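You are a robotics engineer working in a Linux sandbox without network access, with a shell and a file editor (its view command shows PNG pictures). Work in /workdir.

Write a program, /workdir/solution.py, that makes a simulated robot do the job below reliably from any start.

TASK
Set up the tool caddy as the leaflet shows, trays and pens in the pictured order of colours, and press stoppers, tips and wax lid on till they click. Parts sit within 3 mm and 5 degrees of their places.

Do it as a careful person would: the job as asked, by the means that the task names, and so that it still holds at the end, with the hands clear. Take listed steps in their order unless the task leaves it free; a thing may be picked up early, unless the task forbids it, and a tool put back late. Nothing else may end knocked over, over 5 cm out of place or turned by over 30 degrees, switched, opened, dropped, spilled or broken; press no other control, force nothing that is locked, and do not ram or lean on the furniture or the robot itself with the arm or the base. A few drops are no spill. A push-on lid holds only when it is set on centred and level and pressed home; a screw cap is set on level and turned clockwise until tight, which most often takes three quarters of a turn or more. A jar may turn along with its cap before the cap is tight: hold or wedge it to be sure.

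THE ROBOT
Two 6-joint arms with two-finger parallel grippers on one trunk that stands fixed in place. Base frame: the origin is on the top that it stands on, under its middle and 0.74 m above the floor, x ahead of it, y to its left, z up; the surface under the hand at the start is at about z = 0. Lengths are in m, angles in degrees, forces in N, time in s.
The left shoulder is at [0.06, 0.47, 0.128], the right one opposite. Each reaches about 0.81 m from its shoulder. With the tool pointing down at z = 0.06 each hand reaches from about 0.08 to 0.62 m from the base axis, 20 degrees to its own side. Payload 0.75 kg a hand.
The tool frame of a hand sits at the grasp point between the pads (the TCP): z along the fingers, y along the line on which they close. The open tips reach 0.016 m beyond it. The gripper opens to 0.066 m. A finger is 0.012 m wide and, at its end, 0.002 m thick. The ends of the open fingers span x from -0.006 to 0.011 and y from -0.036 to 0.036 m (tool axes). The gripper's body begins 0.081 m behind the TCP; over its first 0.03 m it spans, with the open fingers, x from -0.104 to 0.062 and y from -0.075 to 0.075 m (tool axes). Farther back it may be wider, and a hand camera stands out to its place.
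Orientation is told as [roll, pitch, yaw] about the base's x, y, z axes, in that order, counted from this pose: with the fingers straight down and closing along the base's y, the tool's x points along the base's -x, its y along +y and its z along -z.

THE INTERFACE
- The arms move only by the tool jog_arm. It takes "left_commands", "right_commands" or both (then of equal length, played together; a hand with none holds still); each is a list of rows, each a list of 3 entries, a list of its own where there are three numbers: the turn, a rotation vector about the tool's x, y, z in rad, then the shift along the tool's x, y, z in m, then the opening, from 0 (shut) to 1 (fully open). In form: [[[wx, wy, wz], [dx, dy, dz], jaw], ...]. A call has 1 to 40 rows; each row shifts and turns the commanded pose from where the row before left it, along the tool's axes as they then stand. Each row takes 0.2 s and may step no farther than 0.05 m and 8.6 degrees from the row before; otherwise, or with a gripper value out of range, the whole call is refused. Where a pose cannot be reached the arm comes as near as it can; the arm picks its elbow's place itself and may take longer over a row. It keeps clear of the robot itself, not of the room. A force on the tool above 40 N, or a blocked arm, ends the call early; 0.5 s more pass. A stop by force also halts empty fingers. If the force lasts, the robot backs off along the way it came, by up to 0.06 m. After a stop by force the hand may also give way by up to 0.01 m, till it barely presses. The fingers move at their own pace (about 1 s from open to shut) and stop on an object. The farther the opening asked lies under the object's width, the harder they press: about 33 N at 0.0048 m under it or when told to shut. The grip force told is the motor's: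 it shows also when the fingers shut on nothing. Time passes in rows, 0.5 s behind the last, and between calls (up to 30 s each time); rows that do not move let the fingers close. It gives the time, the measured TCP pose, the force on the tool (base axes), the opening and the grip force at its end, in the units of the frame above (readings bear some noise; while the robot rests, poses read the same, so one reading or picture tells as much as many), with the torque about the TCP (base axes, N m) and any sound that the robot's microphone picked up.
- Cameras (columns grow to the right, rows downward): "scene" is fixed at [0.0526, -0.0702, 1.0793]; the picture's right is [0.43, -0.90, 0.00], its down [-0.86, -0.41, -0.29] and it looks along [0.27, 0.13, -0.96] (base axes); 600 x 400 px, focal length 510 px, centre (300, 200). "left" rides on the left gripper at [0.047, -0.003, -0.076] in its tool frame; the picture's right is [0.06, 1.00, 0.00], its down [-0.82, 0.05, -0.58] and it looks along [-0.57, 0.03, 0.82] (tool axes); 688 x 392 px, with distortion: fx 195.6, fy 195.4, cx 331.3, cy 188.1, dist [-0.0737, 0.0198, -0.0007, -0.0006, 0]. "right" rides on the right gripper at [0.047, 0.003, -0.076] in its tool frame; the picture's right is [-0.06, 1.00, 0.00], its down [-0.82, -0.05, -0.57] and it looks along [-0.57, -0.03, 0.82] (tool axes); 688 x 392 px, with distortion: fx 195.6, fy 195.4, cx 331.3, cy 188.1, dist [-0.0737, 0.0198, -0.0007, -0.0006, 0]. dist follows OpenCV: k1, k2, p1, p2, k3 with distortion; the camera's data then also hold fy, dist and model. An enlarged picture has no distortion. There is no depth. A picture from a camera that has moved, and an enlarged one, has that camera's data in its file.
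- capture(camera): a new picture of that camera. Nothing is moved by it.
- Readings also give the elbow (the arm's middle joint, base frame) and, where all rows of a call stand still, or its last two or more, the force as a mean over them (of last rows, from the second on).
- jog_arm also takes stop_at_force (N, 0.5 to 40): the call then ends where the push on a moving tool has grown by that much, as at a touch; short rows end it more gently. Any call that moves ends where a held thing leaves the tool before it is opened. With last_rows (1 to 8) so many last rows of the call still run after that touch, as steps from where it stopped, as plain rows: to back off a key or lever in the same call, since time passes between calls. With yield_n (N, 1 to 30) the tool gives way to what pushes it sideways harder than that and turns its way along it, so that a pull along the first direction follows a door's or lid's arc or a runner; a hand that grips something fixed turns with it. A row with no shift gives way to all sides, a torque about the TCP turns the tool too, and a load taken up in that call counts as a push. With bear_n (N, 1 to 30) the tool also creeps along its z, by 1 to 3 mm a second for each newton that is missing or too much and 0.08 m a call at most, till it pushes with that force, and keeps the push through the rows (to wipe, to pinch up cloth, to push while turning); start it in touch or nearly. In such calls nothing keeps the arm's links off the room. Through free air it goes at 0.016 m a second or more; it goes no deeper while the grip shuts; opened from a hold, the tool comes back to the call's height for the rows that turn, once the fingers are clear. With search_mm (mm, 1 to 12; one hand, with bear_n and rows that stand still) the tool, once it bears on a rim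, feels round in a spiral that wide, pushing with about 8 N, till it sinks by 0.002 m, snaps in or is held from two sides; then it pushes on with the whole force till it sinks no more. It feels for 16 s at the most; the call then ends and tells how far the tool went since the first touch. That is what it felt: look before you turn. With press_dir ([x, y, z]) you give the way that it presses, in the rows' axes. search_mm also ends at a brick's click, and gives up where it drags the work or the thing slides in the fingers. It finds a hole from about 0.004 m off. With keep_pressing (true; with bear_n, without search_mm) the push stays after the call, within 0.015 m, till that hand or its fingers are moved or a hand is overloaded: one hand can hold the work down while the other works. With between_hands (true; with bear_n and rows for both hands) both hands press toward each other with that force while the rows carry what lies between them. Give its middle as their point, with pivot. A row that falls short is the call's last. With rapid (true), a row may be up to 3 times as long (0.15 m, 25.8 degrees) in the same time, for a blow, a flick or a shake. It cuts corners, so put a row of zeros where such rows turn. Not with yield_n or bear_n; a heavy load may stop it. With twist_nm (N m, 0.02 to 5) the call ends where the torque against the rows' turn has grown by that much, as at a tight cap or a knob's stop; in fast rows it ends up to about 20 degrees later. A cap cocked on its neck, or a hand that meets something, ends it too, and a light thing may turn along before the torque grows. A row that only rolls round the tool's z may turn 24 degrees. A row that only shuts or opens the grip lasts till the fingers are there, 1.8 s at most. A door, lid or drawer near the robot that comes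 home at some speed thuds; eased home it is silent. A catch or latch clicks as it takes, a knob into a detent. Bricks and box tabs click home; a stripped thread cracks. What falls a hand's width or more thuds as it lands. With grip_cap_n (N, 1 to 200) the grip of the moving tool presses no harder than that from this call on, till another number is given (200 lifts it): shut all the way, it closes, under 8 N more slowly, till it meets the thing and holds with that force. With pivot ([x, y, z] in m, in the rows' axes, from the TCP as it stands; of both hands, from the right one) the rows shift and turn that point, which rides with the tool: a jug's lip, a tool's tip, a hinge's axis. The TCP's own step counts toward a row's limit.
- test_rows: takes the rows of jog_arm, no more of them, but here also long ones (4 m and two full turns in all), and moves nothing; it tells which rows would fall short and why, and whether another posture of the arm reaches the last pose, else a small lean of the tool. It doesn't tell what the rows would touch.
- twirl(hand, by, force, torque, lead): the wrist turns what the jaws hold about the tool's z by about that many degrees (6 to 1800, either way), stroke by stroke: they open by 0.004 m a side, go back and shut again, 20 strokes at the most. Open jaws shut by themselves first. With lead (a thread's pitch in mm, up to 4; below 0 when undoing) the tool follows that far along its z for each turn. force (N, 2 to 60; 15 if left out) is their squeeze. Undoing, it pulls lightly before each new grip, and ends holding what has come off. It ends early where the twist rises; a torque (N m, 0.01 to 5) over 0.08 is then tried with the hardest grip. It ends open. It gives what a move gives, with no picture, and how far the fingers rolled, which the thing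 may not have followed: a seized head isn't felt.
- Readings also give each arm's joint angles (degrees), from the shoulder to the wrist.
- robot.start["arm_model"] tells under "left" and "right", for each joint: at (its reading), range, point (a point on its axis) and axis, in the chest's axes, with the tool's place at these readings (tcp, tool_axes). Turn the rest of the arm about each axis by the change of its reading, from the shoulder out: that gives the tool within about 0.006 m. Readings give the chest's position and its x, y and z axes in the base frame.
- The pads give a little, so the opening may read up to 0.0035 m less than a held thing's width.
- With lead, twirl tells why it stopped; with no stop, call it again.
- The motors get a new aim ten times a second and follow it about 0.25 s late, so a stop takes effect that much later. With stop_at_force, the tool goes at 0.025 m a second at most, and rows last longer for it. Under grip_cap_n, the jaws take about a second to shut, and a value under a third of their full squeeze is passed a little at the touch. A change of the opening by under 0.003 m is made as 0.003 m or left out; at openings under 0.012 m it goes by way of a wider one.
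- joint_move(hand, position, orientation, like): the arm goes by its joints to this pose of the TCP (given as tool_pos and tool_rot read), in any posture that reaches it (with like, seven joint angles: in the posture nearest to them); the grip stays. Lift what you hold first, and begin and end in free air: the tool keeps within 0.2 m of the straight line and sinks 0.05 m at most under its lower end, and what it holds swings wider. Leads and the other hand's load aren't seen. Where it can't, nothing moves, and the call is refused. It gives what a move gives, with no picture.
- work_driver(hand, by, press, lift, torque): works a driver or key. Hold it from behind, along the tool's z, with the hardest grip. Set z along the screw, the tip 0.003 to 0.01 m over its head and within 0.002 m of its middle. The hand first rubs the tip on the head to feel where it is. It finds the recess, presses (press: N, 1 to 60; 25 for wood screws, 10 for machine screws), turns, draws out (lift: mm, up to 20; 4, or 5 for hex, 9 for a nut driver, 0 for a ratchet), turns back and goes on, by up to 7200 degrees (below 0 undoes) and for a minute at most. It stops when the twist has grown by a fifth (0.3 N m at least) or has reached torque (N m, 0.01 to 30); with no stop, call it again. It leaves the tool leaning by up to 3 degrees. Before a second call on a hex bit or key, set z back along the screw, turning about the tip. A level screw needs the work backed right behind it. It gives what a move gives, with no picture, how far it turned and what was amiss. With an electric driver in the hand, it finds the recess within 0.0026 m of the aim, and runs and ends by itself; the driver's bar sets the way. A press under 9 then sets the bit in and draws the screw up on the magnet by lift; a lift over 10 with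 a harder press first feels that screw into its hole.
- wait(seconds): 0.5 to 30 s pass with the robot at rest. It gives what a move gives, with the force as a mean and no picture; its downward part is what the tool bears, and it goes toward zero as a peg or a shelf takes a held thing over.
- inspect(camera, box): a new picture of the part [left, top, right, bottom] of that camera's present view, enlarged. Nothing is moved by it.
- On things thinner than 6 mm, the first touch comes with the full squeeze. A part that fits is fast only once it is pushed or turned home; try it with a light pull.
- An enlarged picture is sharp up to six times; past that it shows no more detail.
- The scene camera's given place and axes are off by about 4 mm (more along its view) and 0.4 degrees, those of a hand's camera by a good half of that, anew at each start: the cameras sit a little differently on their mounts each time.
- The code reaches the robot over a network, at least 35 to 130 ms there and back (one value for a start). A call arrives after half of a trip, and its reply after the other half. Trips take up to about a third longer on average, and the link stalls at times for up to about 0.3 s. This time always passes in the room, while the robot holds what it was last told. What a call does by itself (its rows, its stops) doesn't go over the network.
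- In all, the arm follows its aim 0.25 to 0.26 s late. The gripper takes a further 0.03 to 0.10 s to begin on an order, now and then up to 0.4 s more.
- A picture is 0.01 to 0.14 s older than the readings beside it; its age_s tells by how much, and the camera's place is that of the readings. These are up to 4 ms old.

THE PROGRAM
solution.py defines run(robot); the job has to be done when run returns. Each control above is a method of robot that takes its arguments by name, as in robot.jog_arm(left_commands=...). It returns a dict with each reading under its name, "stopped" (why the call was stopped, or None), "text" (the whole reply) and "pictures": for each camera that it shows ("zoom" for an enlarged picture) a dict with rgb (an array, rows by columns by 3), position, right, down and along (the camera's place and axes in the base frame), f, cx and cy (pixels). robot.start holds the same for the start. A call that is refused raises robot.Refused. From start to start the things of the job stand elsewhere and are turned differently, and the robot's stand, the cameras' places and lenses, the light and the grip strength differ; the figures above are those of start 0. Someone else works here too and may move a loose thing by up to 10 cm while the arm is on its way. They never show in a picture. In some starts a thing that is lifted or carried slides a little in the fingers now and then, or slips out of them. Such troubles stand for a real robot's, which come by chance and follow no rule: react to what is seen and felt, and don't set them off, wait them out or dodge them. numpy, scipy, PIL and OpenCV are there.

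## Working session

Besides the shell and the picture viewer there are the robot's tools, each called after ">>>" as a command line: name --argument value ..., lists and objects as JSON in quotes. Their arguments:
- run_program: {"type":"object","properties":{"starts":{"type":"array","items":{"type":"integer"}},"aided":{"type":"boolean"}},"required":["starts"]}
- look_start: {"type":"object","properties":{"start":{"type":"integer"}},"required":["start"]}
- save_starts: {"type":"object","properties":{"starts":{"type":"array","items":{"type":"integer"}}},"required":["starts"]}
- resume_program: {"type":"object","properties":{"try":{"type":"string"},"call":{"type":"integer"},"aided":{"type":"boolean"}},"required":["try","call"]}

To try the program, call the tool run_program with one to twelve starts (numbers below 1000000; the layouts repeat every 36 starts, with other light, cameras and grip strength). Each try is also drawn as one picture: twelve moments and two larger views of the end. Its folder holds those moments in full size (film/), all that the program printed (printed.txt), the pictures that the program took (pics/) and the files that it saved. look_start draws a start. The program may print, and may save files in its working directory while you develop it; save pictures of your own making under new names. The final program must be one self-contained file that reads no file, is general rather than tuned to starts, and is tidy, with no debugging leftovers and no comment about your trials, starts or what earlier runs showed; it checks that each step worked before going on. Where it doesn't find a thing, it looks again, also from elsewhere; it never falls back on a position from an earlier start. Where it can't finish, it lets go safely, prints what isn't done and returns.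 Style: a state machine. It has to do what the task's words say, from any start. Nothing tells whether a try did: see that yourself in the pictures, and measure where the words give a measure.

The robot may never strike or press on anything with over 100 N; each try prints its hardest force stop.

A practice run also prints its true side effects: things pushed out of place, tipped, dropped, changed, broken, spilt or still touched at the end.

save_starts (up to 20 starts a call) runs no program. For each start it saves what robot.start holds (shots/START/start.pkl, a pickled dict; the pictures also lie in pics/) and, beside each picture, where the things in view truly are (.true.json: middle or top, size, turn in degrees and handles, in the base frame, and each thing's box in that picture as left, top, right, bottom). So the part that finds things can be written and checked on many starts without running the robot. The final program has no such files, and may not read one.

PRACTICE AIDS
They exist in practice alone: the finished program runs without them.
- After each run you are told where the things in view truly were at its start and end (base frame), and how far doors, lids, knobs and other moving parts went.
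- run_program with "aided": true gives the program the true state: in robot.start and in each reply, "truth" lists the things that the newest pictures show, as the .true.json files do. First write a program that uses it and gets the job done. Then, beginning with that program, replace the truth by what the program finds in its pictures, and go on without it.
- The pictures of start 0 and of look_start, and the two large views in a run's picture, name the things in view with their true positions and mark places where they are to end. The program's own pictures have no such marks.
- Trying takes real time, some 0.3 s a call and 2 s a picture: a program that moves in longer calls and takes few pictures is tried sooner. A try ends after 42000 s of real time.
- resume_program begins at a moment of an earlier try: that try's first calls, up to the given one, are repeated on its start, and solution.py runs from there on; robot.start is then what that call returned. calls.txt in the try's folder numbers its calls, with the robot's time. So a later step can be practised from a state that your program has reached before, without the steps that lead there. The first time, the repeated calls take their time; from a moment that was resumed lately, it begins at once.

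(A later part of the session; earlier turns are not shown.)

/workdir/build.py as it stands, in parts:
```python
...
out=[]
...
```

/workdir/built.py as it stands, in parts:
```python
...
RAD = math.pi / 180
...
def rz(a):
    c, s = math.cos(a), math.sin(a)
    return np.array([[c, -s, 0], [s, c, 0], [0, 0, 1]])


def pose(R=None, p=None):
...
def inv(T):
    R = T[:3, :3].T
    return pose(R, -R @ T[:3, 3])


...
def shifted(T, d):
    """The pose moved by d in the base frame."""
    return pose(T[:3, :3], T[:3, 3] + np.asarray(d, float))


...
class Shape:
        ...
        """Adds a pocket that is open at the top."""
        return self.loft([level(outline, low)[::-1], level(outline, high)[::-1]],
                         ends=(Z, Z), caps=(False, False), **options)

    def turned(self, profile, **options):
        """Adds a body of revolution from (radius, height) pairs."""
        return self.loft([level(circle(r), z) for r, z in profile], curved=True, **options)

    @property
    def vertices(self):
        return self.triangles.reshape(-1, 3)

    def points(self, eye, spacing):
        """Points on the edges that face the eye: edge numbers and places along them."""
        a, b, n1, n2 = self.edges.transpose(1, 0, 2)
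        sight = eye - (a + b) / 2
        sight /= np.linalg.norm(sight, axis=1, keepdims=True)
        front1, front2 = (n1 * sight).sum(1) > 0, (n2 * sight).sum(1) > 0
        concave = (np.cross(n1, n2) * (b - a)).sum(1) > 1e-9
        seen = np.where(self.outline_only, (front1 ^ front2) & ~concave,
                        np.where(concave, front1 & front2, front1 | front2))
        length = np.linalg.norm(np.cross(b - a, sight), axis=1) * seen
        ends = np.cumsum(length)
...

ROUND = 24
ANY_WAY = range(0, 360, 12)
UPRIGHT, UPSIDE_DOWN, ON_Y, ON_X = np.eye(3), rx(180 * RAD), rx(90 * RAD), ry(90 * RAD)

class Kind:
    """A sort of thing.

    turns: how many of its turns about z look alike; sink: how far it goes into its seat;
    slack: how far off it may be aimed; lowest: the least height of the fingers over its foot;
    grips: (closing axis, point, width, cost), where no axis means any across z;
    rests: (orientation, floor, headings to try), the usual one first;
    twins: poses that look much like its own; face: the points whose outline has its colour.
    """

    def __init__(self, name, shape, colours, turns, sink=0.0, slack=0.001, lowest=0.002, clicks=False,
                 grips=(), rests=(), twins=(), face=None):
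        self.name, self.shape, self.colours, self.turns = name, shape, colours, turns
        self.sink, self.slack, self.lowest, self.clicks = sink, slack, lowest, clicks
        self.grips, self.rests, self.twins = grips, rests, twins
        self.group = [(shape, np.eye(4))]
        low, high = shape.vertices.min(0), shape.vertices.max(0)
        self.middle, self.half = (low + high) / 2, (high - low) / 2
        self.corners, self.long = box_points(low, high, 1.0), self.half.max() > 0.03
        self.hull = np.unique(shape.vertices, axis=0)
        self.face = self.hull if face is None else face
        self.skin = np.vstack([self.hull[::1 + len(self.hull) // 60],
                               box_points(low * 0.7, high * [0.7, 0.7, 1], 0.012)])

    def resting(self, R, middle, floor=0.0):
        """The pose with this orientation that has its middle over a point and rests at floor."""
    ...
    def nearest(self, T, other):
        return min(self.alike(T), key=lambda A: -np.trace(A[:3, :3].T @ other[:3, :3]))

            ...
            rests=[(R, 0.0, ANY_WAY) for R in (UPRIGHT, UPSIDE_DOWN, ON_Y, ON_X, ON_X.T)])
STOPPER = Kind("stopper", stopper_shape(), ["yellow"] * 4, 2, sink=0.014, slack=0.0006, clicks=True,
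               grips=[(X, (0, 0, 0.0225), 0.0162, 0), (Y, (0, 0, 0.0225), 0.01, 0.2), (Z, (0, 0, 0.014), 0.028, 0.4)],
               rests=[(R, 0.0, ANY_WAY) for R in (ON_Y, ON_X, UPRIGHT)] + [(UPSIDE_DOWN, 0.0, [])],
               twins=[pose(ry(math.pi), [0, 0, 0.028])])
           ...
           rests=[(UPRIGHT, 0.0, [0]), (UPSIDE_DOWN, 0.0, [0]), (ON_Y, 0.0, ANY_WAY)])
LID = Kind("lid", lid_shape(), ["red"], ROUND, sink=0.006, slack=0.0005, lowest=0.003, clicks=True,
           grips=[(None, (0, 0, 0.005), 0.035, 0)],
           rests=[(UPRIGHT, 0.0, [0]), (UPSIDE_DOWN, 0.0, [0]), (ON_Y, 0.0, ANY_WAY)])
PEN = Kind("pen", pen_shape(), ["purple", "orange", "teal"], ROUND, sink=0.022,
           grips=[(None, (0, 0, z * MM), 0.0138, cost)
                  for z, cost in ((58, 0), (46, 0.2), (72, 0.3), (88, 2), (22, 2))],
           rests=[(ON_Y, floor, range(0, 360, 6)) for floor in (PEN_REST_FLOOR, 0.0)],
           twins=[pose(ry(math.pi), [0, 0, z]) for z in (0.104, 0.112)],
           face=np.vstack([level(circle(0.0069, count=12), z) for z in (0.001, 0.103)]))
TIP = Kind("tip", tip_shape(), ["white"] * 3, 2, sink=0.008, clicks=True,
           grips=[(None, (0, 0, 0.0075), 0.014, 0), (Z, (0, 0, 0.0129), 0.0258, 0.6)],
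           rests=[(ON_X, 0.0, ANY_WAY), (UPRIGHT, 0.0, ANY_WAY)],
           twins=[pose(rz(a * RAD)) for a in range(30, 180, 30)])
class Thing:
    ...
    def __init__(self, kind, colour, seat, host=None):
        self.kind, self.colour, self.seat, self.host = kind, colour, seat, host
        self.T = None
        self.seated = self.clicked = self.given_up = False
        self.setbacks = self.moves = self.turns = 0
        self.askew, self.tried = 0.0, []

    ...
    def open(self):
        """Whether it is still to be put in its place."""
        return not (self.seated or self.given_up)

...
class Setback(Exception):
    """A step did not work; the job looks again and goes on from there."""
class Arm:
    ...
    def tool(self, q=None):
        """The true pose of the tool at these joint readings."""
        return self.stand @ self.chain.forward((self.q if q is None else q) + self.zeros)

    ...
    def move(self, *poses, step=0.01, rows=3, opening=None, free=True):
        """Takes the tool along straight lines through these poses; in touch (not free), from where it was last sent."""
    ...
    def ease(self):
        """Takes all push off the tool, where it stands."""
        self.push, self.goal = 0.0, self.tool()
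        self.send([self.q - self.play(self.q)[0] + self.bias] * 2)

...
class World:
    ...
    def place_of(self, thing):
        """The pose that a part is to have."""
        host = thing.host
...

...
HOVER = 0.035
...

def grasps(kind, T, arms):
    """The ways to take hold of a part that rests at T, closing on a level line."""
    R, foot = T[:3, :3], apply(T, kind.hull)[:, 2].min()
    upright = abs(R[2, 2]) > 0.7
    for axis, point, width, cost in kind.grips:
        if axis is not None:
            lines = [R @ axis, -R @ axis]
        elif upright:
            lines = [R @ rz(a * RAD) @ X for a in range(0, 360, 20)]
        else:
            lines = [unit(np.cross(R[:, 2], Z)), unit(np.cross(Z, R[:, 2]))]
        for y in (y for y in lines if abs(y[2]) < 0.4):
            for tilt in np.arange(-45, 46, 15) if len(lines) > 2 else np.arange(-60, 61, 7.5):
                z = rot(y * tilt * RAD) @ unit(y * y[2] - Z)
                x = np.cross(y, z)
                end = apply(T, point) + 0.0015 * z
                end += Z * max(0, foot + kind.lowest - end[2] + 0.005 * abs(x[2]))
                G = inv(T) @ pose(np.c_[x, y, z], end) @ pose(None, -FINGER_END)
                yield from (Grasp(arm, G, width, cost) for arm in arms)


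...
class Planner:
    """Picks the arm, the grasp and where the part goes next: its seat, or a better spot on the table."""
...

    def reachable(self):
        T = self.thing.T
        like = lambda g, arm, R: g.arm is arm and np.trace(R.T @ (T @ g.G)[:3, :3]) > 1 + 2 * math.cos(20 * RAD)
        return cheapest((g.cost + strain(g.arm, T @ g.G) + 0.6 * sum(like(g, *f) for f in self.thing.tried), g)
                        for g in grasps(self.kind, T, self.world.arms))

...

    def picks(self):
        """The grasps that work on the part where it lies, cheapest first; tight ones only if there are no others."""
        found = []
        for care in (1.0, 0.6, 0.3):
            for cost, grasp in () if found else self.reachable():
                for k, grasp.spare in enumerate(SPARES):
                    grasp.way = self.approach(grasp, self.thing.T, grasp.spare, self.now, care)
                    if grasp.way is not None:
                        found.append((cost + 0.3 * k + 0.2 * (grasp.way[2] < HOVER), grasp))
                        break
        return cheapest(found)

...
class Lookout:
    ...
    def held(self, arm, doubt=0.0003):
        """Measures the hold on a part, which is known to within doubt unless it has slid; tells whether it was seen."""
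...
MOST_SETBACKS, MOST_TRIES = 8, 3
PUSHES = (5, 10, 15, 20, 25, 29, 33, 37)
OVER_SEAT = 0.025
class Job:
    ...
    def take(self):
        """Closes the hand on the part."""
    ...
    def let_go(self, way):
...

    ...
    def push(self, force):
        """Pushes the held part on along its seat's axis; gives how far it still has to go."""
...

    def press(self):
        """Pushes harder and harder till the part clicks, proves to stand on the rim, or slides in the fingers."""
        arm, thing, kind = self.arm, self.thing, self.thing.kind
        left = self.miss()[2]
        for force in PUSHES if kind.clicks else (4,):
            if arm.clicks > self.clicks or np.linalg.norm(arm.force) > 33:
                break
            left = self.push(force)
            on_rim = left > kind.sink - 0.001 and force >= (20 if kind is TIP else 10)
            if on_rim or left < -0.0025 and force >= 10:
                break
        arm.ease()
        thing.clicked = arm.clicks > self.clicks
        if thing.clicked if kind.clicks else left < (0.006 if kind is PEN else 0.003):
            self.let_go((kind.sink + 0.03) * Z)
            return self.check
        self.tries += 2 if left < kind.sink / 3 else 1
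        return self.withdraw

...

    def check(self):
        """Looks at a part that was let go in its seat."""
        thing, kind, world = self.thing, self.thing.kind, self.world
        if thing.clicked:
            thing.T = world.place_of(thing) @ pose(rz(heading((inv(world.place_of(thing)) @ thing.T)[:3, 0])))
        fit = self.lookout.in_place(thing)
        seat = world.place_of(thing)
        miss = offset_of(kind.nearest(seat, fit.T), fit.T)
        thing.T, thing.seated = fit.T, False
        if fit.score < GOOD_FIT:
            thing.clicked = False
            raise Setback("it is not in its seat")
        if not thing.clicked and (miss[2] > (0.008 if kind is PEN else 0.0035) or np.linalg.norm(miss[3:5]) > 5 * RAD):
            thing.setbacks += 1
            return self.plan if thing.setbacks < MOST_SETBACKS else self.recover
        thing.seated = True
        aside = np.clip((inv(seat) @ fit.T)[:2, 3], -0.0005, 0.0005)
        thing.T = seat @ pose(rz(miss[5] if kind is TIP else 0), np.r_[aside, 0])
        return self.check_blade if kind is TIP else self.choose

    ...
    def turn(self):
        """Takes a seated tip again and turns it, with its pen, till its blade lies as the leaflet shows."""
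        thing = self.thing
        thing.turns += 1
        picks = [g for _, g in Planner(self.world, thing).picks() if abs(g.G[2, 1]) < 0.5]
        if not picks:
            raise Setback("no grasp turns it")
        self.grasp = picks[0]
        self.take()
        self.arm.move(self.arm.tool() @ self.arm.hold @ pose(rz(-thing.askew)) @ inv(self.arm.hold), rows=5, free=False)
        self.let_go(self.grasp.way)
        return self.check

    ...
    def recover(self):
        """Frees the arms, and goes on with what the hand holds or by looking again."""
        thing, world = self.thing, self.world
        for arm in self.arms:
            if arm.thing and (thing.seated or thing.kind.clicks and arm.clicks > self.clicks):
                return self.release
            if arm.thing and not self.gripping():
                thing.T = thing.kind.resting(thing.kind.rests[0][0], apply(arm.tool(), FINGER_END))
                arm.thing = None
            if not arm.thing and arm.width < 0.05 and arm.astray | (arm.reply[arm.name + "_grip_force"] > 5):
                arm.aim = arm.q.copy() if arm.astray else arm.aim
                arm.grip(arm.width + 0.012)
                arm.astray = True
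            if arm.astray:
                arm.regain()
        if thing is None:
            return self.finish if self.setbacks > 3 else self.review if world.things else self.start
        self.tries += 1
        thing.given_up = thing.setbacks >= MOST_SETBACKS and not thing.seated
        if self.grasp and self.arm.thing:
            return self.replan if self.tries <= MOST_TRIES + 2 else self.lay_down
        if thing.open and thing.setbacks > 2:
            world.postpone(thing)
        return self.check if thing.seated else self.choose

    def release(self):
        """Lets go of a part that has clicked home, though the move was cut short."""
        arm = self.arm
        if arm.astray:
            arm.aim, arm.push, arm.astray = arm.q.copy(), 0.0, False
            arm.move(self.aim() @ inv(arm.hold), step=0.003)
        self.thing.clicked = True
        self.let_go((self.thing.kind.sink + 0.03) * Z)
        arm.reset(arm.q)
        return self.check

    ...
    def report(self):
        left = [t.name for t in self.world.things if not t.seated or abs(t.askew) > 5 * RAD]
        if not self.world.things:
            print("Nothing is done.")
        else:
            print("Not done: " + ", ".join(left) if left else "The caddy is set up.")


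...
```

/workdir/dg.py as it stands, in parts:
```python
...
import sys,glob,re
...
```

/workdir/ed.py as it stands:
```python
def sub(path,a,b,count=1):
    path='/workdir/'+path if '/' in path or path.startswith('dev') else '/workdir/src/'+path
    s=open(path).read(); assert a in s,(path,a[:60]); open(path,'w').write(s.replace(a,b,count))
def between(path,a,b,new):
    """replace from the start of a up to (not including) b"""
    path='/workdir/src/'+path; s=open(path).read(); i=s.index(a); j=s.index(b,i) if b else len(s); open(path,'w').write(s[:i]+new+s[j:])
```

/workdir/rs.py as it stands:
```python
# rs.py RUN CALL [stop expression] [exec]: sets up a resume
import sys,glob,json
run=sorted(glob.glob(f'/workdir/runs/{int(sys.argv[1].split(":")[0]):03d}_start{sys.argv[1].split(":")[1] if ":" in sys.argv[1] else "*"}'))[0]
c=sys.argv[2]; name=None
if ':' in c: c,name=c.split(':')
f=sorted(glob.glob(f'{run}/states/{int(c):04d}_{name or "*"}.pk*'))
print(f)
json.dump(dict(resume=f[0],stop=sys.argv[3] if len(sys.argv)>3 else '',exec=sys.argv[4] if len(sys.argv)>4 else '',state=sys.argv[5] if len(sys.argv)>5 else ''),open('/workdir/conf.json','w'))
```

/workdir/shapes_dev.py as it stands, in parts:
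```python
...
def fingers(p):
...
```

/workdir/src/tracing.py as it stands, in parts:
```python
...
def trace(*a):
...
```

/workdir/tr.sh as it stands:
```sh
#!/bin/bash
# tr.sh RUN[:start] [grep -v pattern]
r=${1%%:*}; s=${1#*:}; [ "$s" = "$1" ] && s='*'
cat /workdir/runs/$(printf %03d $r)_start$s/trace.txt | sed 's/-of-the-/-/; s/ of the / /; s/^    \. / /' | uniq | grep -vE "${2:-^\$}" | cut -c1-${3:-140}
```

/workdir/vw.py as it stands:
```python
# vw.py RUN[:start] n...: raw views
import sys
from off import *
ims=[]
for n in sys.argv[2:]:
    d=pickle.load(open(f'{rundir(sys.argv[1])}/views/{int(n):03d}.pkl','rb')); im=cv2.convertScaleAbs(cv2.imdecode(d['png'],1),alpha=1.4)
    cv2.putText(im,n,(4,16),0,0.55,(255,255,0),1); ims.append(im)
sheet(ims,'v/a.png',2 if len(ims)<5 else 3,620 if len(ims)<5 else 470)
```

```bash
cd /workdir && python dg.py 52 | grep -v "review fit .*tip.* 0.00"
```

```text
== 052_start2472
168 replan | blue tray
373 align fit 121_host-wax-pot 0.00 [0.0 0.0 0.0][0.0 0.0 0.0]
597 withdraw fit 174_held-tip-teal-pen 0.43 [0.7 -0.1 -0.3][-0.0 -1.5 0.5]
597 withdraw fit 174_slid-tip-teal-pen 0.58 [0.4 3.0 11.1][14.1 -0.6 -5.9]
599 align fit 175_held-tip-teal-pen 0.40 [-0.1 -0.4 0.1][0.6 0.3 0.9]
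599 align fit 175_slid-tip-teal-pen 0.66 [0.9 -9.7 -14.4][-72.4 -6.9 1.9]
600 replan | tip teal pen
600 replan fit 176_held-tip-teal-pen 0.43 [-0.1 -0.1 -0.2][0.4 0.8 0.0]
601 set_down fit 177_held-tip-teal-pen 0.20 [-0.1 -0.1 -0.0][0.1 0.4 -0.3]
601 set_down fit 177_slid-tip-teal-pen 0.40 [-4.1 3.9 9.3][5.7 -31.9 4.5]
601 set_down fit 177_slid-tip-teal-pen 0.59 [-16.1 6.9 -1.6][34.4 45.8 3.6]
== 052_start2509
35 calibrate fit 025_calibrate 0.65 [-9.5 1.5 11.0][-0.4 5.3 -176.4]
566 turn | tip orange pen
607 review fit 179_seated-wax-pot 0.64 [-0.6 0.6 0.5][0.9 0.2 0.1]
== 052_start2546
618 withdraw fit 176_held-tip-orange-pen 0.46 [0.2 0.2 -0.0][0.3 1.0 -0.2]
618 withdraw fit 176_slid-tip-orange-pen 0.66 [-3.7 -0.4 6.2][-1.0 12.4 -0.0]
620 align fit 177_held-tip-orange-pen 0.59 [0.6 0.1 -0.3][0.4 -0.2 0.5]
620 align fit 177_slid-tip-orange-pen 0.75 [3.7 0.2 1.0][0.7 -11.4 -0.5]
621 replan | tip orange pen
623 align fit 181_host-orange-pen 0.61 [0.8 0.7 -0.0][0.2 -0.3 -0.0]
641 press >> heard: pop
641 press >> heard: thud
651 check fit 182_seated-tip-orange-pen 0.31 [1.6 0.7 -0.3][3.0 -7.4 6.5]
651 check fit 183_seated-tip-orange-pen 0.46 [-0.9 -0.2 -1.1][4.0 2.5 28.4]
651 check fit 184_seated-tip-orange-pen 0.51 [-1.0 1.0 1.1][6.6 -0.8 20.8]
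651 check SETBACK tip orange pen it is not in its seat at check:261 call 657
663 search | tip orange pen
663 search SETBACK tip orange pen it was not where it was thought to be at search:94 call 682
682 search | tip orange pen
682 search SETBACK tip orange pen it was not where it was thought to be at search:94 call 718
771 search | tip orange pen
771 search SETBACK tip orange pen it was not where it was thought to be at search:94 call 795
795 locate fit 254_examine-tip-orange-pen 0.43 [-0.7 -18.1 -0.1][-124.5 0.8 -119.9]
795 locate SETBACK tip orange pen no camera can get a view there at watch:49 < examine:180 < locate:89 call 802
802 locate SETBACK tip orange pen no camera can get a view there at watch:49 < examine:180 < locate:89 call 802
802 locate SETBACK tip orange pen no camera can get a view there at watch:49 < examine:180 < locate:89 call 802
802 locate SETBACK tip orange pen no camera can get a view there at watch:49 < examine:180 < locate:89 call 802
== 052_start2583
324 replan | wax pot
== 052_start2620
111 replan | white tray
508 replan | tip purple pen
== 052_start2657
504 pick fit 156_lying-tip-orange-pen 0.39 [-0.1 -0.1 0.1][0.1 0.3 7.4]
504 pick SETBACK tip orange pen it has moved at take:109 < pick:131 call 507
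== 052_start2694
138 pick fit 059_lying-white-tray 0.24 [-0.5 0.1 0.2][0.1 -0.0 -0.4]
138 pick SETBACK white tray it has moved at take:109 < pick:131 call 140
604 replan | tip teal pen
643 review fit 192_seated-stopper-blue-tray 0.00 [-0.4 -0.5 -0.0][0.0 0.0 0.0]
643 review fit 192_seated-wax-pot 0.00 [0.1 -0.2 -0.0][0.0 0.0 0.0]
643 review fit 196_seated-wax-pot 0.55 [1.0 0.1 3.9][-2.3 3.1 -1.7]
== 052_start2731
362 replan | wax pot
600 turn | tip teal pen
== 052_start2768
106 pick fit 052_lying-white-tray 0.46 [0.5 0.2 -0.6][-0.1 -0.0 0.8]
106 pick SETBACK white tray it has moved at take:109 < pick:131 call 108
108 locate fit 053_examine-white-tray 0.45 [-13.1 -2.9 0.2][0.2 0.3 -167.4]
423 align fit 137_slid-orange-pen 0.83 [-1.0 -0.2 5.2][0.3 -0.8 8.7]
424 replan | orange pen
563 turn | tip teal pen
== 052_start2805
420 pick fit 130_held-purple-pen 0.61 [-0.2 1.6 0.0][0.9 -0.1 -0.1]
459 pick fit 141_held-orange-pen 0.62 [2.4 -0.5 -0.7][-0.5 -0.5 0.5]
== 052_start2842
539 align fit 165_held-tip-teal-pen 0.65 [0.0 0.2 -0.1][0.2 -0.0 -1.8]
557 turn | tip teal pen
571 review fit 175_seated-wax-pot 0.51 [-0.2 0.3 5.6][0.3 -8.1 0.1]
== 052_start2879
78 pick fit 045_lying-green-tray 0.25 [-0.1 -0.5 -0.3][0.0 -0.0 -1.0]
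78 pick SETBACK green tray it has moved at take:109 < pick:131 call 80
126 replan | white tray
444 align fit 140_slid-orange-pen 0.84 [-0.6 -0.3 4.1][0.3 -0.6 6.8]
445 replan | orange pen
```

```bash
cd /workdir && ./tr.sh 52:2546 | awk '/^\[5[89][0-9].*locate tip orange/{f=1} f{print} /^\[651/{exit}' | grep -v "_caddy" | tail -75; echo ======; ./tr.sh 52:2472 | awk '/locate tip teal/{f=1} f{print} /^\[601/{exit}' | grep -v "_caddy" | tail -38
```

```text
[592 t=998 cpu=85] locate tip orange pen
 examine tip orange pen 170 1.84/0.20 1.98/0.19 1.87/0.20
 fit 170_examine-tip-orange-pen 0.87 [0.3 0.2 0.1][0.6 0.3 0.1]
[594 t=1000 cpu=87] plan 
 plan left True 14.00 [0.3 0.0 -1.0] [0.3 -0.0 -1.0]
[594 t=1000 cpu=88] pick 
 fit 171_lying-tip-orange-pen 0.84 [0.1 -1.1 1.1][-0.5 -0.5 0.3]
 settle [1.1 0.1 0.0]
 settle [-0.4 0.0 -0.9]
 width 13.00 33.30
 fit 172_held-tip-orange-pen 0.78 [0.2 0.0 -0.7][0.2 -0.0 -0.2]
[603 t=1019 cpu=89] carry 
[604 t=1026 cpu=89] align 
 fit 173_held-tip-orange-pen 0.79 [0.1 0.0 0.1][0.1 -0.3 -0.3]
 fit 175_host-orange-pen 0.94 [0.5 0.1 -0.0][0.0 -0.0 -0.0]
[607 t=1026 cpu=89] insert tip orange pen
 settle [0.7 0.1 -0.4]
 miss [-0.5 0.6 8.7] [0.2 -0.0 0.0] force [0.8 -1.7 3.7]
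 miss [1.4 1.9 6.2] [0.6 -0.5 -0.1] force [6.1 -9.2 14.3]
[611 t=1032 cpu=89] press 
 miss [1.4 1.9 6.2] [0.6 -0.5 -0.1] force [6.1 -9.2 14.3]
 miss [-0.4 -0.6 6.4] [-0.0 -0.2 0.1] force [-4.9 8.6 3.0]
 miss [-0.6 0.1 6.1] [0.2 0.1 -0.2] force [-3.4 5.4 8.6]
 miss [-0.2 0.8 5.2] [-0.0 -0.1 0.1] force [-3.1 4.1 13.1]
 miss [-2.5 -1.1 5.0] [-0.1 0.1 0.2] force [0.4 0.2 13.5]
 miss [-0.1 0.2 4.2] [0.2 -0.2 -0.2] force [1.1 -2.4 22.5]
 miss [-2.1 -1.1 -2.7] [-0.4 0.7 0.1] force [2.3 -4.3 24.2]
[618 t=1043 cpu=89] withdraw 
 miss [-3.2 -1.1 -3.7] [-0.7 1.0 0.2] force [-3.1 3.6 -1.5]
 fit 176_held-tip-orange-pen 0.46 [0.2 0.2 -0.0][0.3 1.0 -0.2]
 fit 176_slid-tip-orange-pen 0.66 [-3.7 -0.4 6.2][-1.0 12.4 -0.0]
 miss [-2.8 -4.8 2.5] [-13.1 -0.0 0.0] force [-3.1 3.6 -1.5]
[620 t=1046 cpu=90] align 
 fit 177_held-tip-orange-pen 0.59 [0.6 0.1 -0.3][0.4 -0.2 0.5]
 fit 177_slid-tip-orange-pen 0.75 [3.7 0.2 1.0][0.7 -11.4 -0.5]
[621 t=1046 cpu=90] replan 
 fit 178_held-tip-orange-pen 0.76 [-0.0 0.0 0.2][-0.1 0.1 0.4]
[622 t=1046 cpu=90] carry 
[623 t=1049 cpu=90] align 
 fit 179_held-tip-orange-pen 0.79 [0.0 0.0 -0.0][0.0 -0.1 0.2]
 fit 181_host-orange-pen 0.61 [0.8 0.7 -0.0][0.2 -0.3 -0.0]
[626 t=1049 cpu=91] insert tip orange pen
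 settle [4.3 0.8 12.3]
 settle [3.9 0.8 12.4]
 settle [3.1 1.6 12.4]
 settle [3.5 0.9 12.1]
 settle [3.6 1.4 11.9]
 settle [2.6 2.1 12.0]
 settle [3.3 0.4 11.5]
 settle [2.9 0.3 11.5]
 settle [3.9 1.0 11.2]
 settle [4.4 2.6 11.0]
 settle [2.6 1.2 11.1]
 settle [4.6 0.9 10.5]
 miss [-2.4 5.5 19.8] [1.6 -1.1 0.3] force [7.6 -7.8 18.1]
 miss [-1.9 7.0 19.0] [1.8 -1.4 0.3] force [8.5 -7.0 19.7]
[641 t=1071 cpu=91] press 
 miss [-1.9 7.0 19.0] [1.8 -1.4 0.3] force [8.5 -7.0 19.7]
 >> heard: pop
 miss [-1.5 -1.9 11.2] [-0.7 0.9 0.1] force [-5.7 10.8 -1.9]
 miss [-2.8 0.7 10.0] [-0.1 0.3 -0.0] force [7.2 -10.6 10.1]
 miss [-3.4 4.1 8.3] [0.3 0.2 0.4] force [-0.2 5.4 11.6]
 miss [-6.1 7.6 6.3] [0.7 0.3 0.8] force [10.4 -7.1 22.0]
 miss [-7.0 7.5 6.1] [0.6 0.5 0.9] force [2.9 6.2 18.5]
 miss [-7.4 8.8 5.1] [0.5 0.5 1.1] force [2.3 8.1 19.4]
 >> heard: snap
 miss [-9.6 10.5 -2.8] [0.1 0.7 1.8] force [9.6 -1.3 23.2]
 >> heard: snap
 >> heard: thud
[651 t=1087 cpu=91] check tip orange pen
======
 fit 168_examine-tip-teal-pen 0.90 [0.6 0.2 0.6][-0.4 -0.5 -0.2]
[572 t=928 cpu=80] plan 
 plan right True 14.00 [0.5 -0.0 -0.9] [-0.9 -0.0 -0.5]
[572 t=928 cpu=80] pick 
 fit 169_lying-tip-teal-pen 0.88 [-0.0 -0.0 0.1][1.0 1.9 0.1]
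 settle [-0.4 -0.2 -1.6]
 settle [-0.3 -0.2 -0.3]
 width 13.00 32.80
 fit 170_held-tip-teal-pen 0.83 [-0.2 -0.0 -0.7][-1.2 -2.5 -0.4]
[580 t=942 cpu=81] carry 
[581 t=947 cpu=81] align 
 fit 171_held-tip-teal-pen 0.85 [0.0 0.2 -0.0][0.2 0.2 0.2]
 fit 173_host-teal-pen 0.80 [0.1 1.9 0.0][1.3 -0.1 -0.0]
[584 t=947 cpu=81] insert tip teal pen
 settle [1.0 -1.3 -0.2]
 settle [-0.6 -0.3 -1.9]
 settle [1.0 1.5 2.3]
 settle [0.3 -0.4 0.8]
 miss [-1.0 -0.5 8.2] [-0.4 -0.2 -0.2] force [3.0 0.3 2.6]
 miss [0.2 -0.0 7.1] [0.3 -0.3 -0.5] force [-3.8 -2.9 6.1]
[591 t=958 cpu=81] press 
 miss [0.2 -0.0 7.1] [0.3 -0.3 -0.5] force [-3.8 -2.9 6.1]
 miss [-0.7 -1.5 7.2] [-0.2 0.3 -0.1] force [-5.0 -2.5 5.4]
 miss [-0.6 -0.6 7.2] [-0.2 0.0 -0.0] force [1.5 1.1 10.2]
 miss [0.2 0.5 6.7] [0.0 -0.3 -0.1] force [3.8 3.0 16.8]
 miss [-3.1 -0.5 -2.1] [0.2 1.0 0.1] force [-1.6 -1.4 14.3]
 miss [-11.0 5.3 -39.0] [1.6 3.9 0.4] force [1.1 -0.8 6.6]
[597 t=966 cpu=81] withdraw 
 miss [-11.1 4.4 -39.5] [1.5 3.9 0.2] force [5.8 2.5 -1.1]
 fit 174_held-tip-teal-pen 0.43 [0.7 -0.1 -0.3][-0.0 -1.5 0.5]
 fit 174_slid-tip-teal-pen 0.58 [0.4 3.0 11.1][14.1 -0.6 -5.9]
 miss [-7.8 4.1 -28.5] [1.0 -10.3 -5.5] force [5.8 2.5 -1.1]
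[599 t=971 cpu=83] align 
 fit 175_held-tip-teal-pen 0.40 [-0.1 -0.4 0.1][0.6 0.3 0.9]
 fit 175_slid-tip-teal-pen 0.66 [0.9 -9.7 -14.4][-72.4 -6.9 1.9]
[600 t=971 cpu=85] replan 
 fit 176_held-tip-teal-pen 0.43 [-0.1 -0.1 -0.2][0.4 0.8 0.0]
[601 t=971 cpu=87] set_down 
```

```bash
cd /workdir && python vw.py 52:2546 173 176 177 && cp v/a.png v/b.png && python vw.py 52:2472 171 174 175 && python -c "
import cv2,numpy as np
a,b=cv2.imread('v/b.png'),cv2.imread('v/a.png'); cv2.imwrite('v/a.png',np.vstack([a,b]))"
```

```text
(no output)
```

View /workdir/v/a.png

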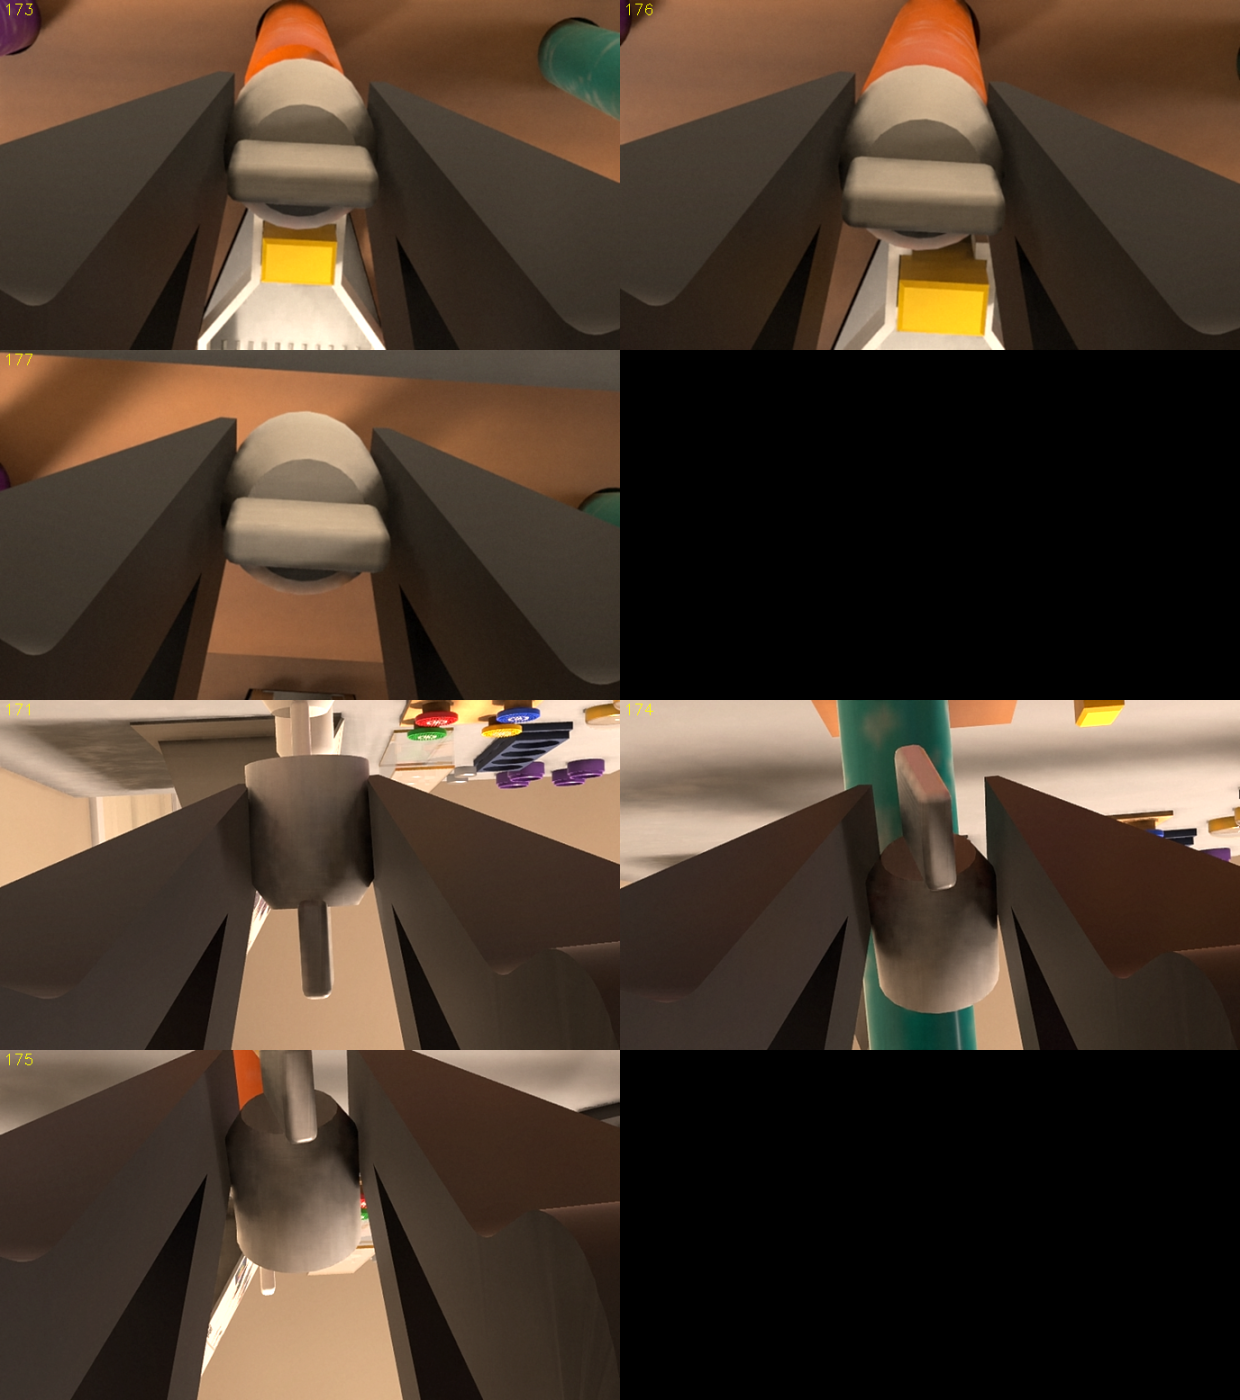

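```bash
cd /workdir && cat > t49.py <<'EOF'
import glob,re,collections,numpy as np
P=collections.defaultdict(list)
for f in sorted(glob.glob('runs/0[2-9]*/trace.txt')):
    if int(f[5:8])<30: continue
    who=None; cur=None
    for l in open(f):
        if l.startswith('['):
            p=l.split()
            if cur is not None: cur['next']=p[3]; P[who].append(cur); cur=None
            if p[3]=='insert': who=p[4] if p[4] in('tip','stopper','lid') else 'other'
            if p[3]=='press' and who!='other' and who: cur=dict(f=f[5:-10],call=p[0][1:],z=[],F=[],snap=None,plan=plan,grip=grip)
        elif '. plan' in l: plan=list(map(float,re.findall(r'-?\d+\.\d+',l)))
        elif '. width' in l: grip=float(l.split()[-1])
        elif cur is not None:
            if '. miss' in l:
                v=list(map(float,re.findall(r'-?\d+\.\d',l))); cur['z'].append(v[2]); cur['F'].append(v[8])
            if 'heard: snap' in l and cur['snap'] is None: cur['snap']=len(cur['z'])
L=[c for c in P['tip'] if c['snap']]
q=lambda a:np.percentile(a,[0,2,10,25,50,75,90,98,100]).round(1)
print('after snap',len(L),q([c['z'][-1] for c in L]))
for k in range(7):
    a=[(c['z'][2*k],c['z'][2*k]-c['z'][-1]) for c in L if 2*k<c['snap']]
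    if a: print('push',k,len(a),q([x[0] for x in a]),'rel',q([x[1] for x in a]))
print('last before snap',q([c['z'][c['snap']-1] for c in L]),q([c['z'][c['snap']-1]-c['z'][-1] for c in L]))
print('first-last',q([c['z'][0]-c['z'][c['snap']-1] for c in L]))
by=collections.defaultdict(list)
for c in L: by[round(c['plan'][-1],1)].append(c)
for k in sorted(by): print(k,len(by[k]),'mean push',np.mean([c['snap']/2 for c in by[k]]).round(2),'z2',np.mean([c['z'][2] for c in by[k]]).round(1),'end',np.mean([c['z'][-1] for c in by[k]]).round(1))
by=collections.defaultdict(list)
for c in L: by[c['f']].append(c['snap']//2)
print(' '.join(''.join(map(str,v)) for v in by.values()))
print('grip',q([c['grip'] for c in L]))
for c in L:
    if c['snap']>=12: print(c['f'],c['call'],c['z'][::2],c['F'][::2],c['grip'])
EOF
python t49.py
```

```text
after snap 193 [-4.5 -3.8 -2.5 -1.5 -0.6 -0.1  0.5  1.2  1.9]
push 0 193 [ 3.6  4.   4.7  5.5  6.2  6.8  7.2  7.6 19. ] rel [ 4.1  4.7  5.7  6.2  6.9  7.6  8.3  9.4 21.8]
push 1 193 [ 1.9  3.5  4.   4.6  5.4  6.   6.5  7.2 11.2] rel [ 3.5  4.1  4.9  5.7  6.1  6.6  7.4  8.7 14. ]
push 2 188 [ 0.2  1.8  3.   3.7  4.5  5.3  5.9  6.8 10. ] rel [ 1.4  2.8  4.   4.6  5.3  6.1  6.5  8.3 12.8]
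push 3 145 [1.3 1.4 2.1 3.  3.7 4.5 5.2 5.9 8.3] rel [ 2.   2.8  3.8  4.2  4.6  5.   6.3  7.5 11.1]
push 4 70 [-1.6 -0.2  1.6  2.6  3.4  4.1  4.5  4.8  6.3] rel [0.9 1.7 3.1 4.1 4.4 5.1 6.4 7.4 9.1]
push 5 15 [1.4 1.5 1.8 2.2 2.9 3.2 3.7 5.5 6.1] rel [2.2 2.4 3.3 4.6 5.2 5.6 6.8 8.3 8.9]
push 6 2 [2.  2.1 2.3 2.8 3.6 4.3 4.8 5.  5.1] rel [6.5 6.5 6.6 6.8 7.2 7.6 7.8 7.9 7.9]
last before snap [-1.6  0.8  1.7  2.7  3.5  4.3  4.9  5.3  5.9] [0.9 1.9 3.1 3.9 4.3 4.7 5.1 6.1 7.9]
first-last [ 0.2  0.5  1.3  1.9  2.6  3.4  4.   5.2 13.9]
-1.0 72 mean push 4.22 z2 5.0 end -1.1
-0.8 3 mean push 3.67 z2 5.7 end 0.0
-0.7 76 mean push 4.13 z2 5.6 end -0.6
-0.6 15 mean push 4.07 z2 5.8 end -0.4
-0.5 27 mean push 4.3 z2 5.2 end -1.2
435 546 465 435 345 535 555 343 443 454 446 455 443 443 445 443 554 355 345 354 643 53 325 465 555 543 455 454 453 455 423 664 364 443 335 445 443 543 646 534 54 253 533 243 534 36 544 445 564 744 533 354 444 4 354 443 475 464 443 455 453 454 243 353 354 454
grip [24.6 24.9 27.5 30.4 32.8 33.1 33.4 33.6 33.9]
030_start29 649 [5.1, 4.9, 4.3, 4.1, 3.3, 2.8, -2.9] [12.6, 5.9, 13.3, 15.3, 17.9, 22.2, 24.6] 33.4
030_start3 767 [4.4, 4.4, 4.3, 3.0, 2.7, 2.3, -4.5] [9.7, 3.4, 8.7, 16.7, 15.8, 20.3, 21.8] 29.0
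031_start17 618 [4.7, 4.3, 4.1, 3.6, 2.6, 1.4, -4.0] [15.2, 9.1, 12.9, 18.1, 19.4, 24.4, 22.6] 29.0
032_start25 527 [6.2, 5.3, 4.4, 3.1, 2.5, 1.6, -3.1] [5.3, 3.3, 10.2, 13.5, 17.3, 21.0, 22.3] 26.9
032_start28 525 [7.3, 6.2, 5.5, 5.0, 4.7, 3.3, -1.9] [7.6, 5.4, 12.3, 13.5, 18.0, 22.5, 25.6] 29.2
033_start33 555 [6.4, 5.9, 4.7, 4.2, 4.2, 3.2, -2.2] [7.2, 3.7, 15.1, 14.2, 18.9, 21.9, 23.6] 31.7
033_start33 583 [7.3, 6.3, 5.2, 4.7, 4.0, 3.2, -2.4] [5.3, 4.4, 11.9, 16.0, 17.4, 21.6, 24.9] 31.7
033_start34 522 [6.6, 5.9, 5.4, 4.2, 2.8, 2.6, -2.6] [7.2, 4.9, 13.4, 12.6, 21.0, 20.2, 22.2] 31.6
033_start7 514 [6.3, 5.5, 5.2, 4.8, 4.1, 2.1, -0.1] [12.0, 9.9, 11.2, 18.0, 18.6, 17.8, 30.9] 33.0
033_start7 655 [5.6, 5.0, 4.9, 3.5, 3.4, 3.1, -1.4] [8.7, 7.2, 8.7, 16.7, 16.6, 20.8, 24.1] 33.4
038_start234 994 [8.0, 7.8, 7.0, 5.4, 3.1, 2.9, 0.0] [4.8, -0.3, 1.4, 7.1, 16.0, 17.0, 17.5] 33.1
040_start1415 606 [5.8, 5.5, 4.6, 4.1, 4.1, 3.2, -0.7] [11.0, 9.8, 15.6, 17.9, 18.1, 20.1, 21.6] 33.4
041_start1082 559 [6.2, 4.5, 4.3, 3.4, 3.0, 2.2, 2.0, -4.5] [5.6, 8.5, 9.6, 14.7, 17.5, 20.5, 23.5, 27.6] 32.1
052_start2546 641 [19.0, 11.2, 10.0, 8.3, 6.3, 6.1, 5.1, -2.8] [19.7, -1.9, 10.1, 11.6, 22.0, 18.5, 19.4, 23.2] 33.3
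052_start2583 528 [7.1, 6.2, 5.3, 4.5, 4.5, 4.0, -1.2] [5.8, 8.8, 12.4, 17.0, 17.3, 22.1, 23.5] 32.8
```

```bash
cd /workdir && grep -n "clicks\b" src/*.py | grep -v "arm.clicks\|self.clicks" ; cat > e1.py <<'EOF'
from ed import *
between('parts.py','    slack: how far off it may be aimed;','        self.group =','''    slack: how far off it may be aimed; lowest: the least height of the fingers over its foot;
    catch: how far before its seat it clicks, if it does;
    grips: (closing axis, point, width, cost), where no axis means any across z;
    tamps: grips from which the fingers' ends come down on it after TAMP_GAP;
    rests: (orientation, floor, headings to try), the usual one first;
    twins: poses that look much like its own; face: the points whose outline has its colour.
    """

    def __init__(self, name, shape, colours, turns, sink=0.0, slack=0.001, lowest=0.002, catch=0.0,
                 grips=(), tamps=(), rests=(), twins=(), face=None):
        self.name, self.shape, self.colours, self.turns = name, shape, colours, turns
        self.sink, self.slack, self.lowest, self.catch = sink, slack, lowest, catch
        self.grips, self.tamps, self.rests, self.twins = grips, tamps, rests, twins
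''')
sub('parts.py','ROUND = 24\n','ROUND = 24\nTAMP_GAP = 0.003\n')
sub('parts.py','''slack=0.0006, clicks=True,
               grips=[(X, (0, 0, 0.0225), 0.0162, 0), (Y, (0, 0, 0.0225), 0.01, 0.2), (Z, (0, 0, 0.014), 0.028, 0.4)],
''','''slack=0.0006, catch=0.0008,
               grips=[(X, (0, 0, 0.0225), 0.0162, 0), (Y, (0, 0, 0.0225), 0.01, 0.2), (Z, (0, 0, 0.014), 0.028, 0.4)],
               tamps=[(X, (0, 0, 0.0325), 0.0, 0), (Y, (0, 0, 0.0325), 0.0, 0.3)],
''')
sub('parts.py','''lowest=0.003, clicks=True,
           grips=[(None, (0, 0, 0.005), 0.035, 0)],
''','''lowest=0.003, catch=0.0018,
           grips=[(None, (0, 0, 0.005), 0.035, 0)], tamps=[(None, (0, 0, 0.0155), 0.0, 0)],
''')
sub('parts.py','''sink=0.008, clicks=True,
           grips=[(None, (0, 0, 0.0075), 0.014, 0), (Z, (0, 0, 0.0129), 0.0258, 0.6)],
''','''sink=0.008, catch=0.0035,
           grips=[(None, (0, 0, 0.0075), 0.014, 0), (Z, (0, 0, 0.0129), 0.0258, 0.6)],
           tamps=[(Y, (0, 0, 0.0205), 0.0029, 0), (X, (0, 0, 0.02), 0.0107, 1)],
''')
sub('parts.py','self.setbacks = self.moves = self.turns = 0','self.setbacks = self.moves = self.tamps = self.turns = 0')
sub('plan.py','def grasps(kind, T, arms):','def grasps(kind, T, arms, grips=()):')
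sub('plan.py','for axis, point, width, cost in kind.grips:','for axis, point, width, cost in grips or kind.grips:')
sub('plan.py','def reachable(self):','def reachable(self, grips=()):')
sub('plan.py','for g in grasps(self.kind, T, self.world.arms))','for g in grasps(self.kind, T, self.world.arms, grips))')
sub('plan.py','def picks(self):','def picks(self, grips=()):')
sub('plan.py','() if found else self.reachable():','() if found else self.reachable(grips):')
between('job.py','    def press(self):','    def check(self):','''    def drive_home(self):
        """Pushes harder and harder till the part clicks, proves to stand on the rim, or slides in the fingers."""
        arm, kind = self.arm, self.thing.kind
        left = self.miss()[2]
        for force in PUSHES if kind.catch else (4,):
            if arm.clicks > self.clicks or np.linalg.norm(arm.force) > 33:
                break
            left = self.push(force)
            if force >= 15 and left > kind.sink - LODGED or force >= 10 and left < kind.catch - 0.0032:
                break
        arm.ease()
        self.thing.clicked = arm.clicks > self.clicks
        return left

    def lodged(self):
        """Whether a part that hasn't clicked is so far in its seat that it stays there by itself."""
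        seen, miss = self.lookout.held(self.arm), self.miss()
        return (seen and -0.004 < miss[2] < self.thing.kind.sink - LODGED
                and np.linalg.norm(miss[:2]) < 0.006 and np.linalg.norm(miss[3:5]) < 20 * RAD)

    def press(self):
        kind, left = self.thing.kind, self.drive_home()
        if kind.catch:
            stays = self.thing.clicked or left < kind.sink - LODGED and self.lodged()
        else:
            stays = left < (0.006 if kind is PEN else 0.003)
        if not stays:
            return self.withdraw
        self.let_go((kind.sink + 0.03) * Z)
        return self.check

    def withdraw(self):
        """Lifts the part for a new try; a tip, which may stick on its nib, too little to draw the pen out."""
        arm, kind = self.arm, self.thing.kind
        left = self.miss()[2]
        self.lookout.held(arm)
        heights = max(left, self.miss()[2]), kind.sink + (0.008 if kind is TIP else OVER_SEAT)
        if np.linalg.norm(self.miss()[3:5]) < 20 * RAD:
            arm.move(*(shifted(self.target, height * Z) @ inv(arm.hold) for height in heights))
        else:
            arm.move(shifted(arm.tool(), (kind.sink + OVER_SEAT - left) * Z))
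        self.tries += 1
        if self.tries > MOST_TRIES:
            raise Setback("it doesn't go home")
        return self.align

    def tamp(self):
        """Presses a part that is lodged in its seat home with the fingers' ends, which can't slide on it."""
        thing = self.thing
        thing.tamps += 1
        self.take_again(g for _, g in Planner(self.world, thing).picks(thing.kind.tamps) if g.G[2, 2] < -0.96)
        self.arm.hold = shifted(self.arm.hold, -TAMP_GAP * Z)
        self.target = thing.kind.nearest(self.world.place_of(thing), thing.T)
        self.drive_home()
        self.let_go(HOVER * Z)
        return self.check

    def take_again(self, options):
        """Closes the hand on a part in its seat with the first of these grasps."""
        self.grasp = next(options, None)
        if self.grasp is None:
            raise Setback("no hand can get at it in its seat")
        self.take()

''')
between('job.py','        if not thing.clicked and (miss[2] >','        aside = np.clip','''        if not kind.catch and (miss[2] > (0.008 if kind is PEN else 0.0035) or np.linalg.norm(miss[3:5]) > 5 * RAD):
            thing.setbacks += 1
            return self.plan if thing.setbacks < MOST_SETBACKS else self.recover
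        thing.seated = True
''')
sub('job.py','''np.r_[aside, 0])
        return self.check_blade''','''np.r_[aside, kind.catch * thing.loose])
        if thing.loose and thing.tamps < 3:
            return self.tamp
        return self.check_blade''')
between('job.py','        picks = [g for _, g in Planner(self.world, thing).picks() if abs','        self.arm.move(self.arm.tool() @ self.arm.hold @ pose(rz(-thing.askew))','''        self.take_again(g for _, g in Planner(self.world, thing).picks() if abs(g.G[2, 1]) < 0.5)
''')
sub('job.py','thing.kind.clicks and arm.clicks > self.clicks','thing.kind.catch and arm.clicks > self.clicks')
sub('job.py','''        self.thing.clicked = True
        self.let_go''','''        self.thing.clicked |= arm.clicks > self.clicks
        self.let_go''')
sub('job.py','"""Lets go of a part that has clicked home, though the move was cut short."""','"""Lets go of a part that is in its seat, though the move was cut short."""')
sub('job.py','if not t.seated or abs(t.askew) > 5 * RAD]','if not t.seated or t.loose or abs(t.askew) > 5 * RAD]')
sub('parts.py','''    @property
    def name(self):''','''    @property
    def loose(self):
        """Whether it is still to click."""
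        return self.kind.catch > 0 and not self.clicked

    @property
    def name(self):''')
EOF
python e1.py; grep -n "kind.clicks" src/*.py; python build.py built.py; grep -n "def check(self)" -A22 src/job.py
python rs.py 52:2546 618:withdraw "state.__name__=='locate'" "
for t in job.world.things: t.tamps=0
job.drive_home=lambda: (job.__dict__.pop('drive_home'),-0.0027)[1]
import devrun
devrun.save=lambda *a:None" press
```

```text
src/job.py:221:        """Pushes harder and harder till the part clicks, proves to stand on the rim, or slides in the fingers."""
src/job.py:224:        for force in PUSHES if kind.clicks else (4,):
src/job.py:233:        if thing.clicked if kind.clicks else left < (0.006 if kind is PEN else 0.003):
src/parts.py:80:    def __init__(self, name, shape, colours, turns, sink=0.0, slack=0.001, lowest=0.002, clicks=False,
src/parts.py:130:STOPPER = Kind("stopper", stopper_shape(), ["yellow"] * 4, 2, sink=0.014, slack=0.0006, clicks=True,
src/parts.py:137:LID = Kind("lid", lid_shape(), ["red"], ROUND, sink=0.006, slack=0.0005, lowest=0.003, clicks=True,
src/parts.py:146:TIP = Kind("tip", tip_shape(), ["white"] * 3, 2, sink=0.008, clicks=True,
2591 lines; 0 over 120
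284:    def check(self):
285-        """Looks at a part that was let go in its seat."""
286-        thing, kind, world = self.thing, self.thing.kind, self.world
287-        if thing.clicked:
288-            thing.T = world.place_of(thing) @ pose(rz(heading((inv(world.place_of(thing)) @ thing.T)[:3, 0])))
289-        fit = self.lookout.in_place(thing)
290-        seat = world.place_of(thing)
291-        miss = offset_of(kind.nearest(seat, fit.T), fit.T)
292-        thing.T, thing.seated = fit.T, False
293-        if fit.score < GOOD_FIT:
294-            thing.clicked = False
295-            raise Setback("it is not in its seat")
296-        if not kind.catch and (miss[2] > (0.008 if kind is PEN else 0.0035) or np.linalg.norm(miss[3:5]) > 5 * RAD):
297-            thing.setbacks += 1
298-            return self.plan if thing.setbacks < MOST_SETBACKS else self.recover
299-        thing.seated = True
300-        aside = np.clip((inv(seat) @ fit.T)[:2, 3], -0.0005, 0.0005)
301-        thing.T = seat @ pose(rz(miss[5] if kind is TIP else 0), np.r_[aside, kind.catch * thing.loose])
302-        if thing.loose and thing.tamps < 3:
303-            return self.tamp
304-        return self.check_blade if kind is TIP else self.choose
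305-
306-    def check_blade(self):
['/workdir/runs/052_start2546/states/0618_withdraw.pkl']
```

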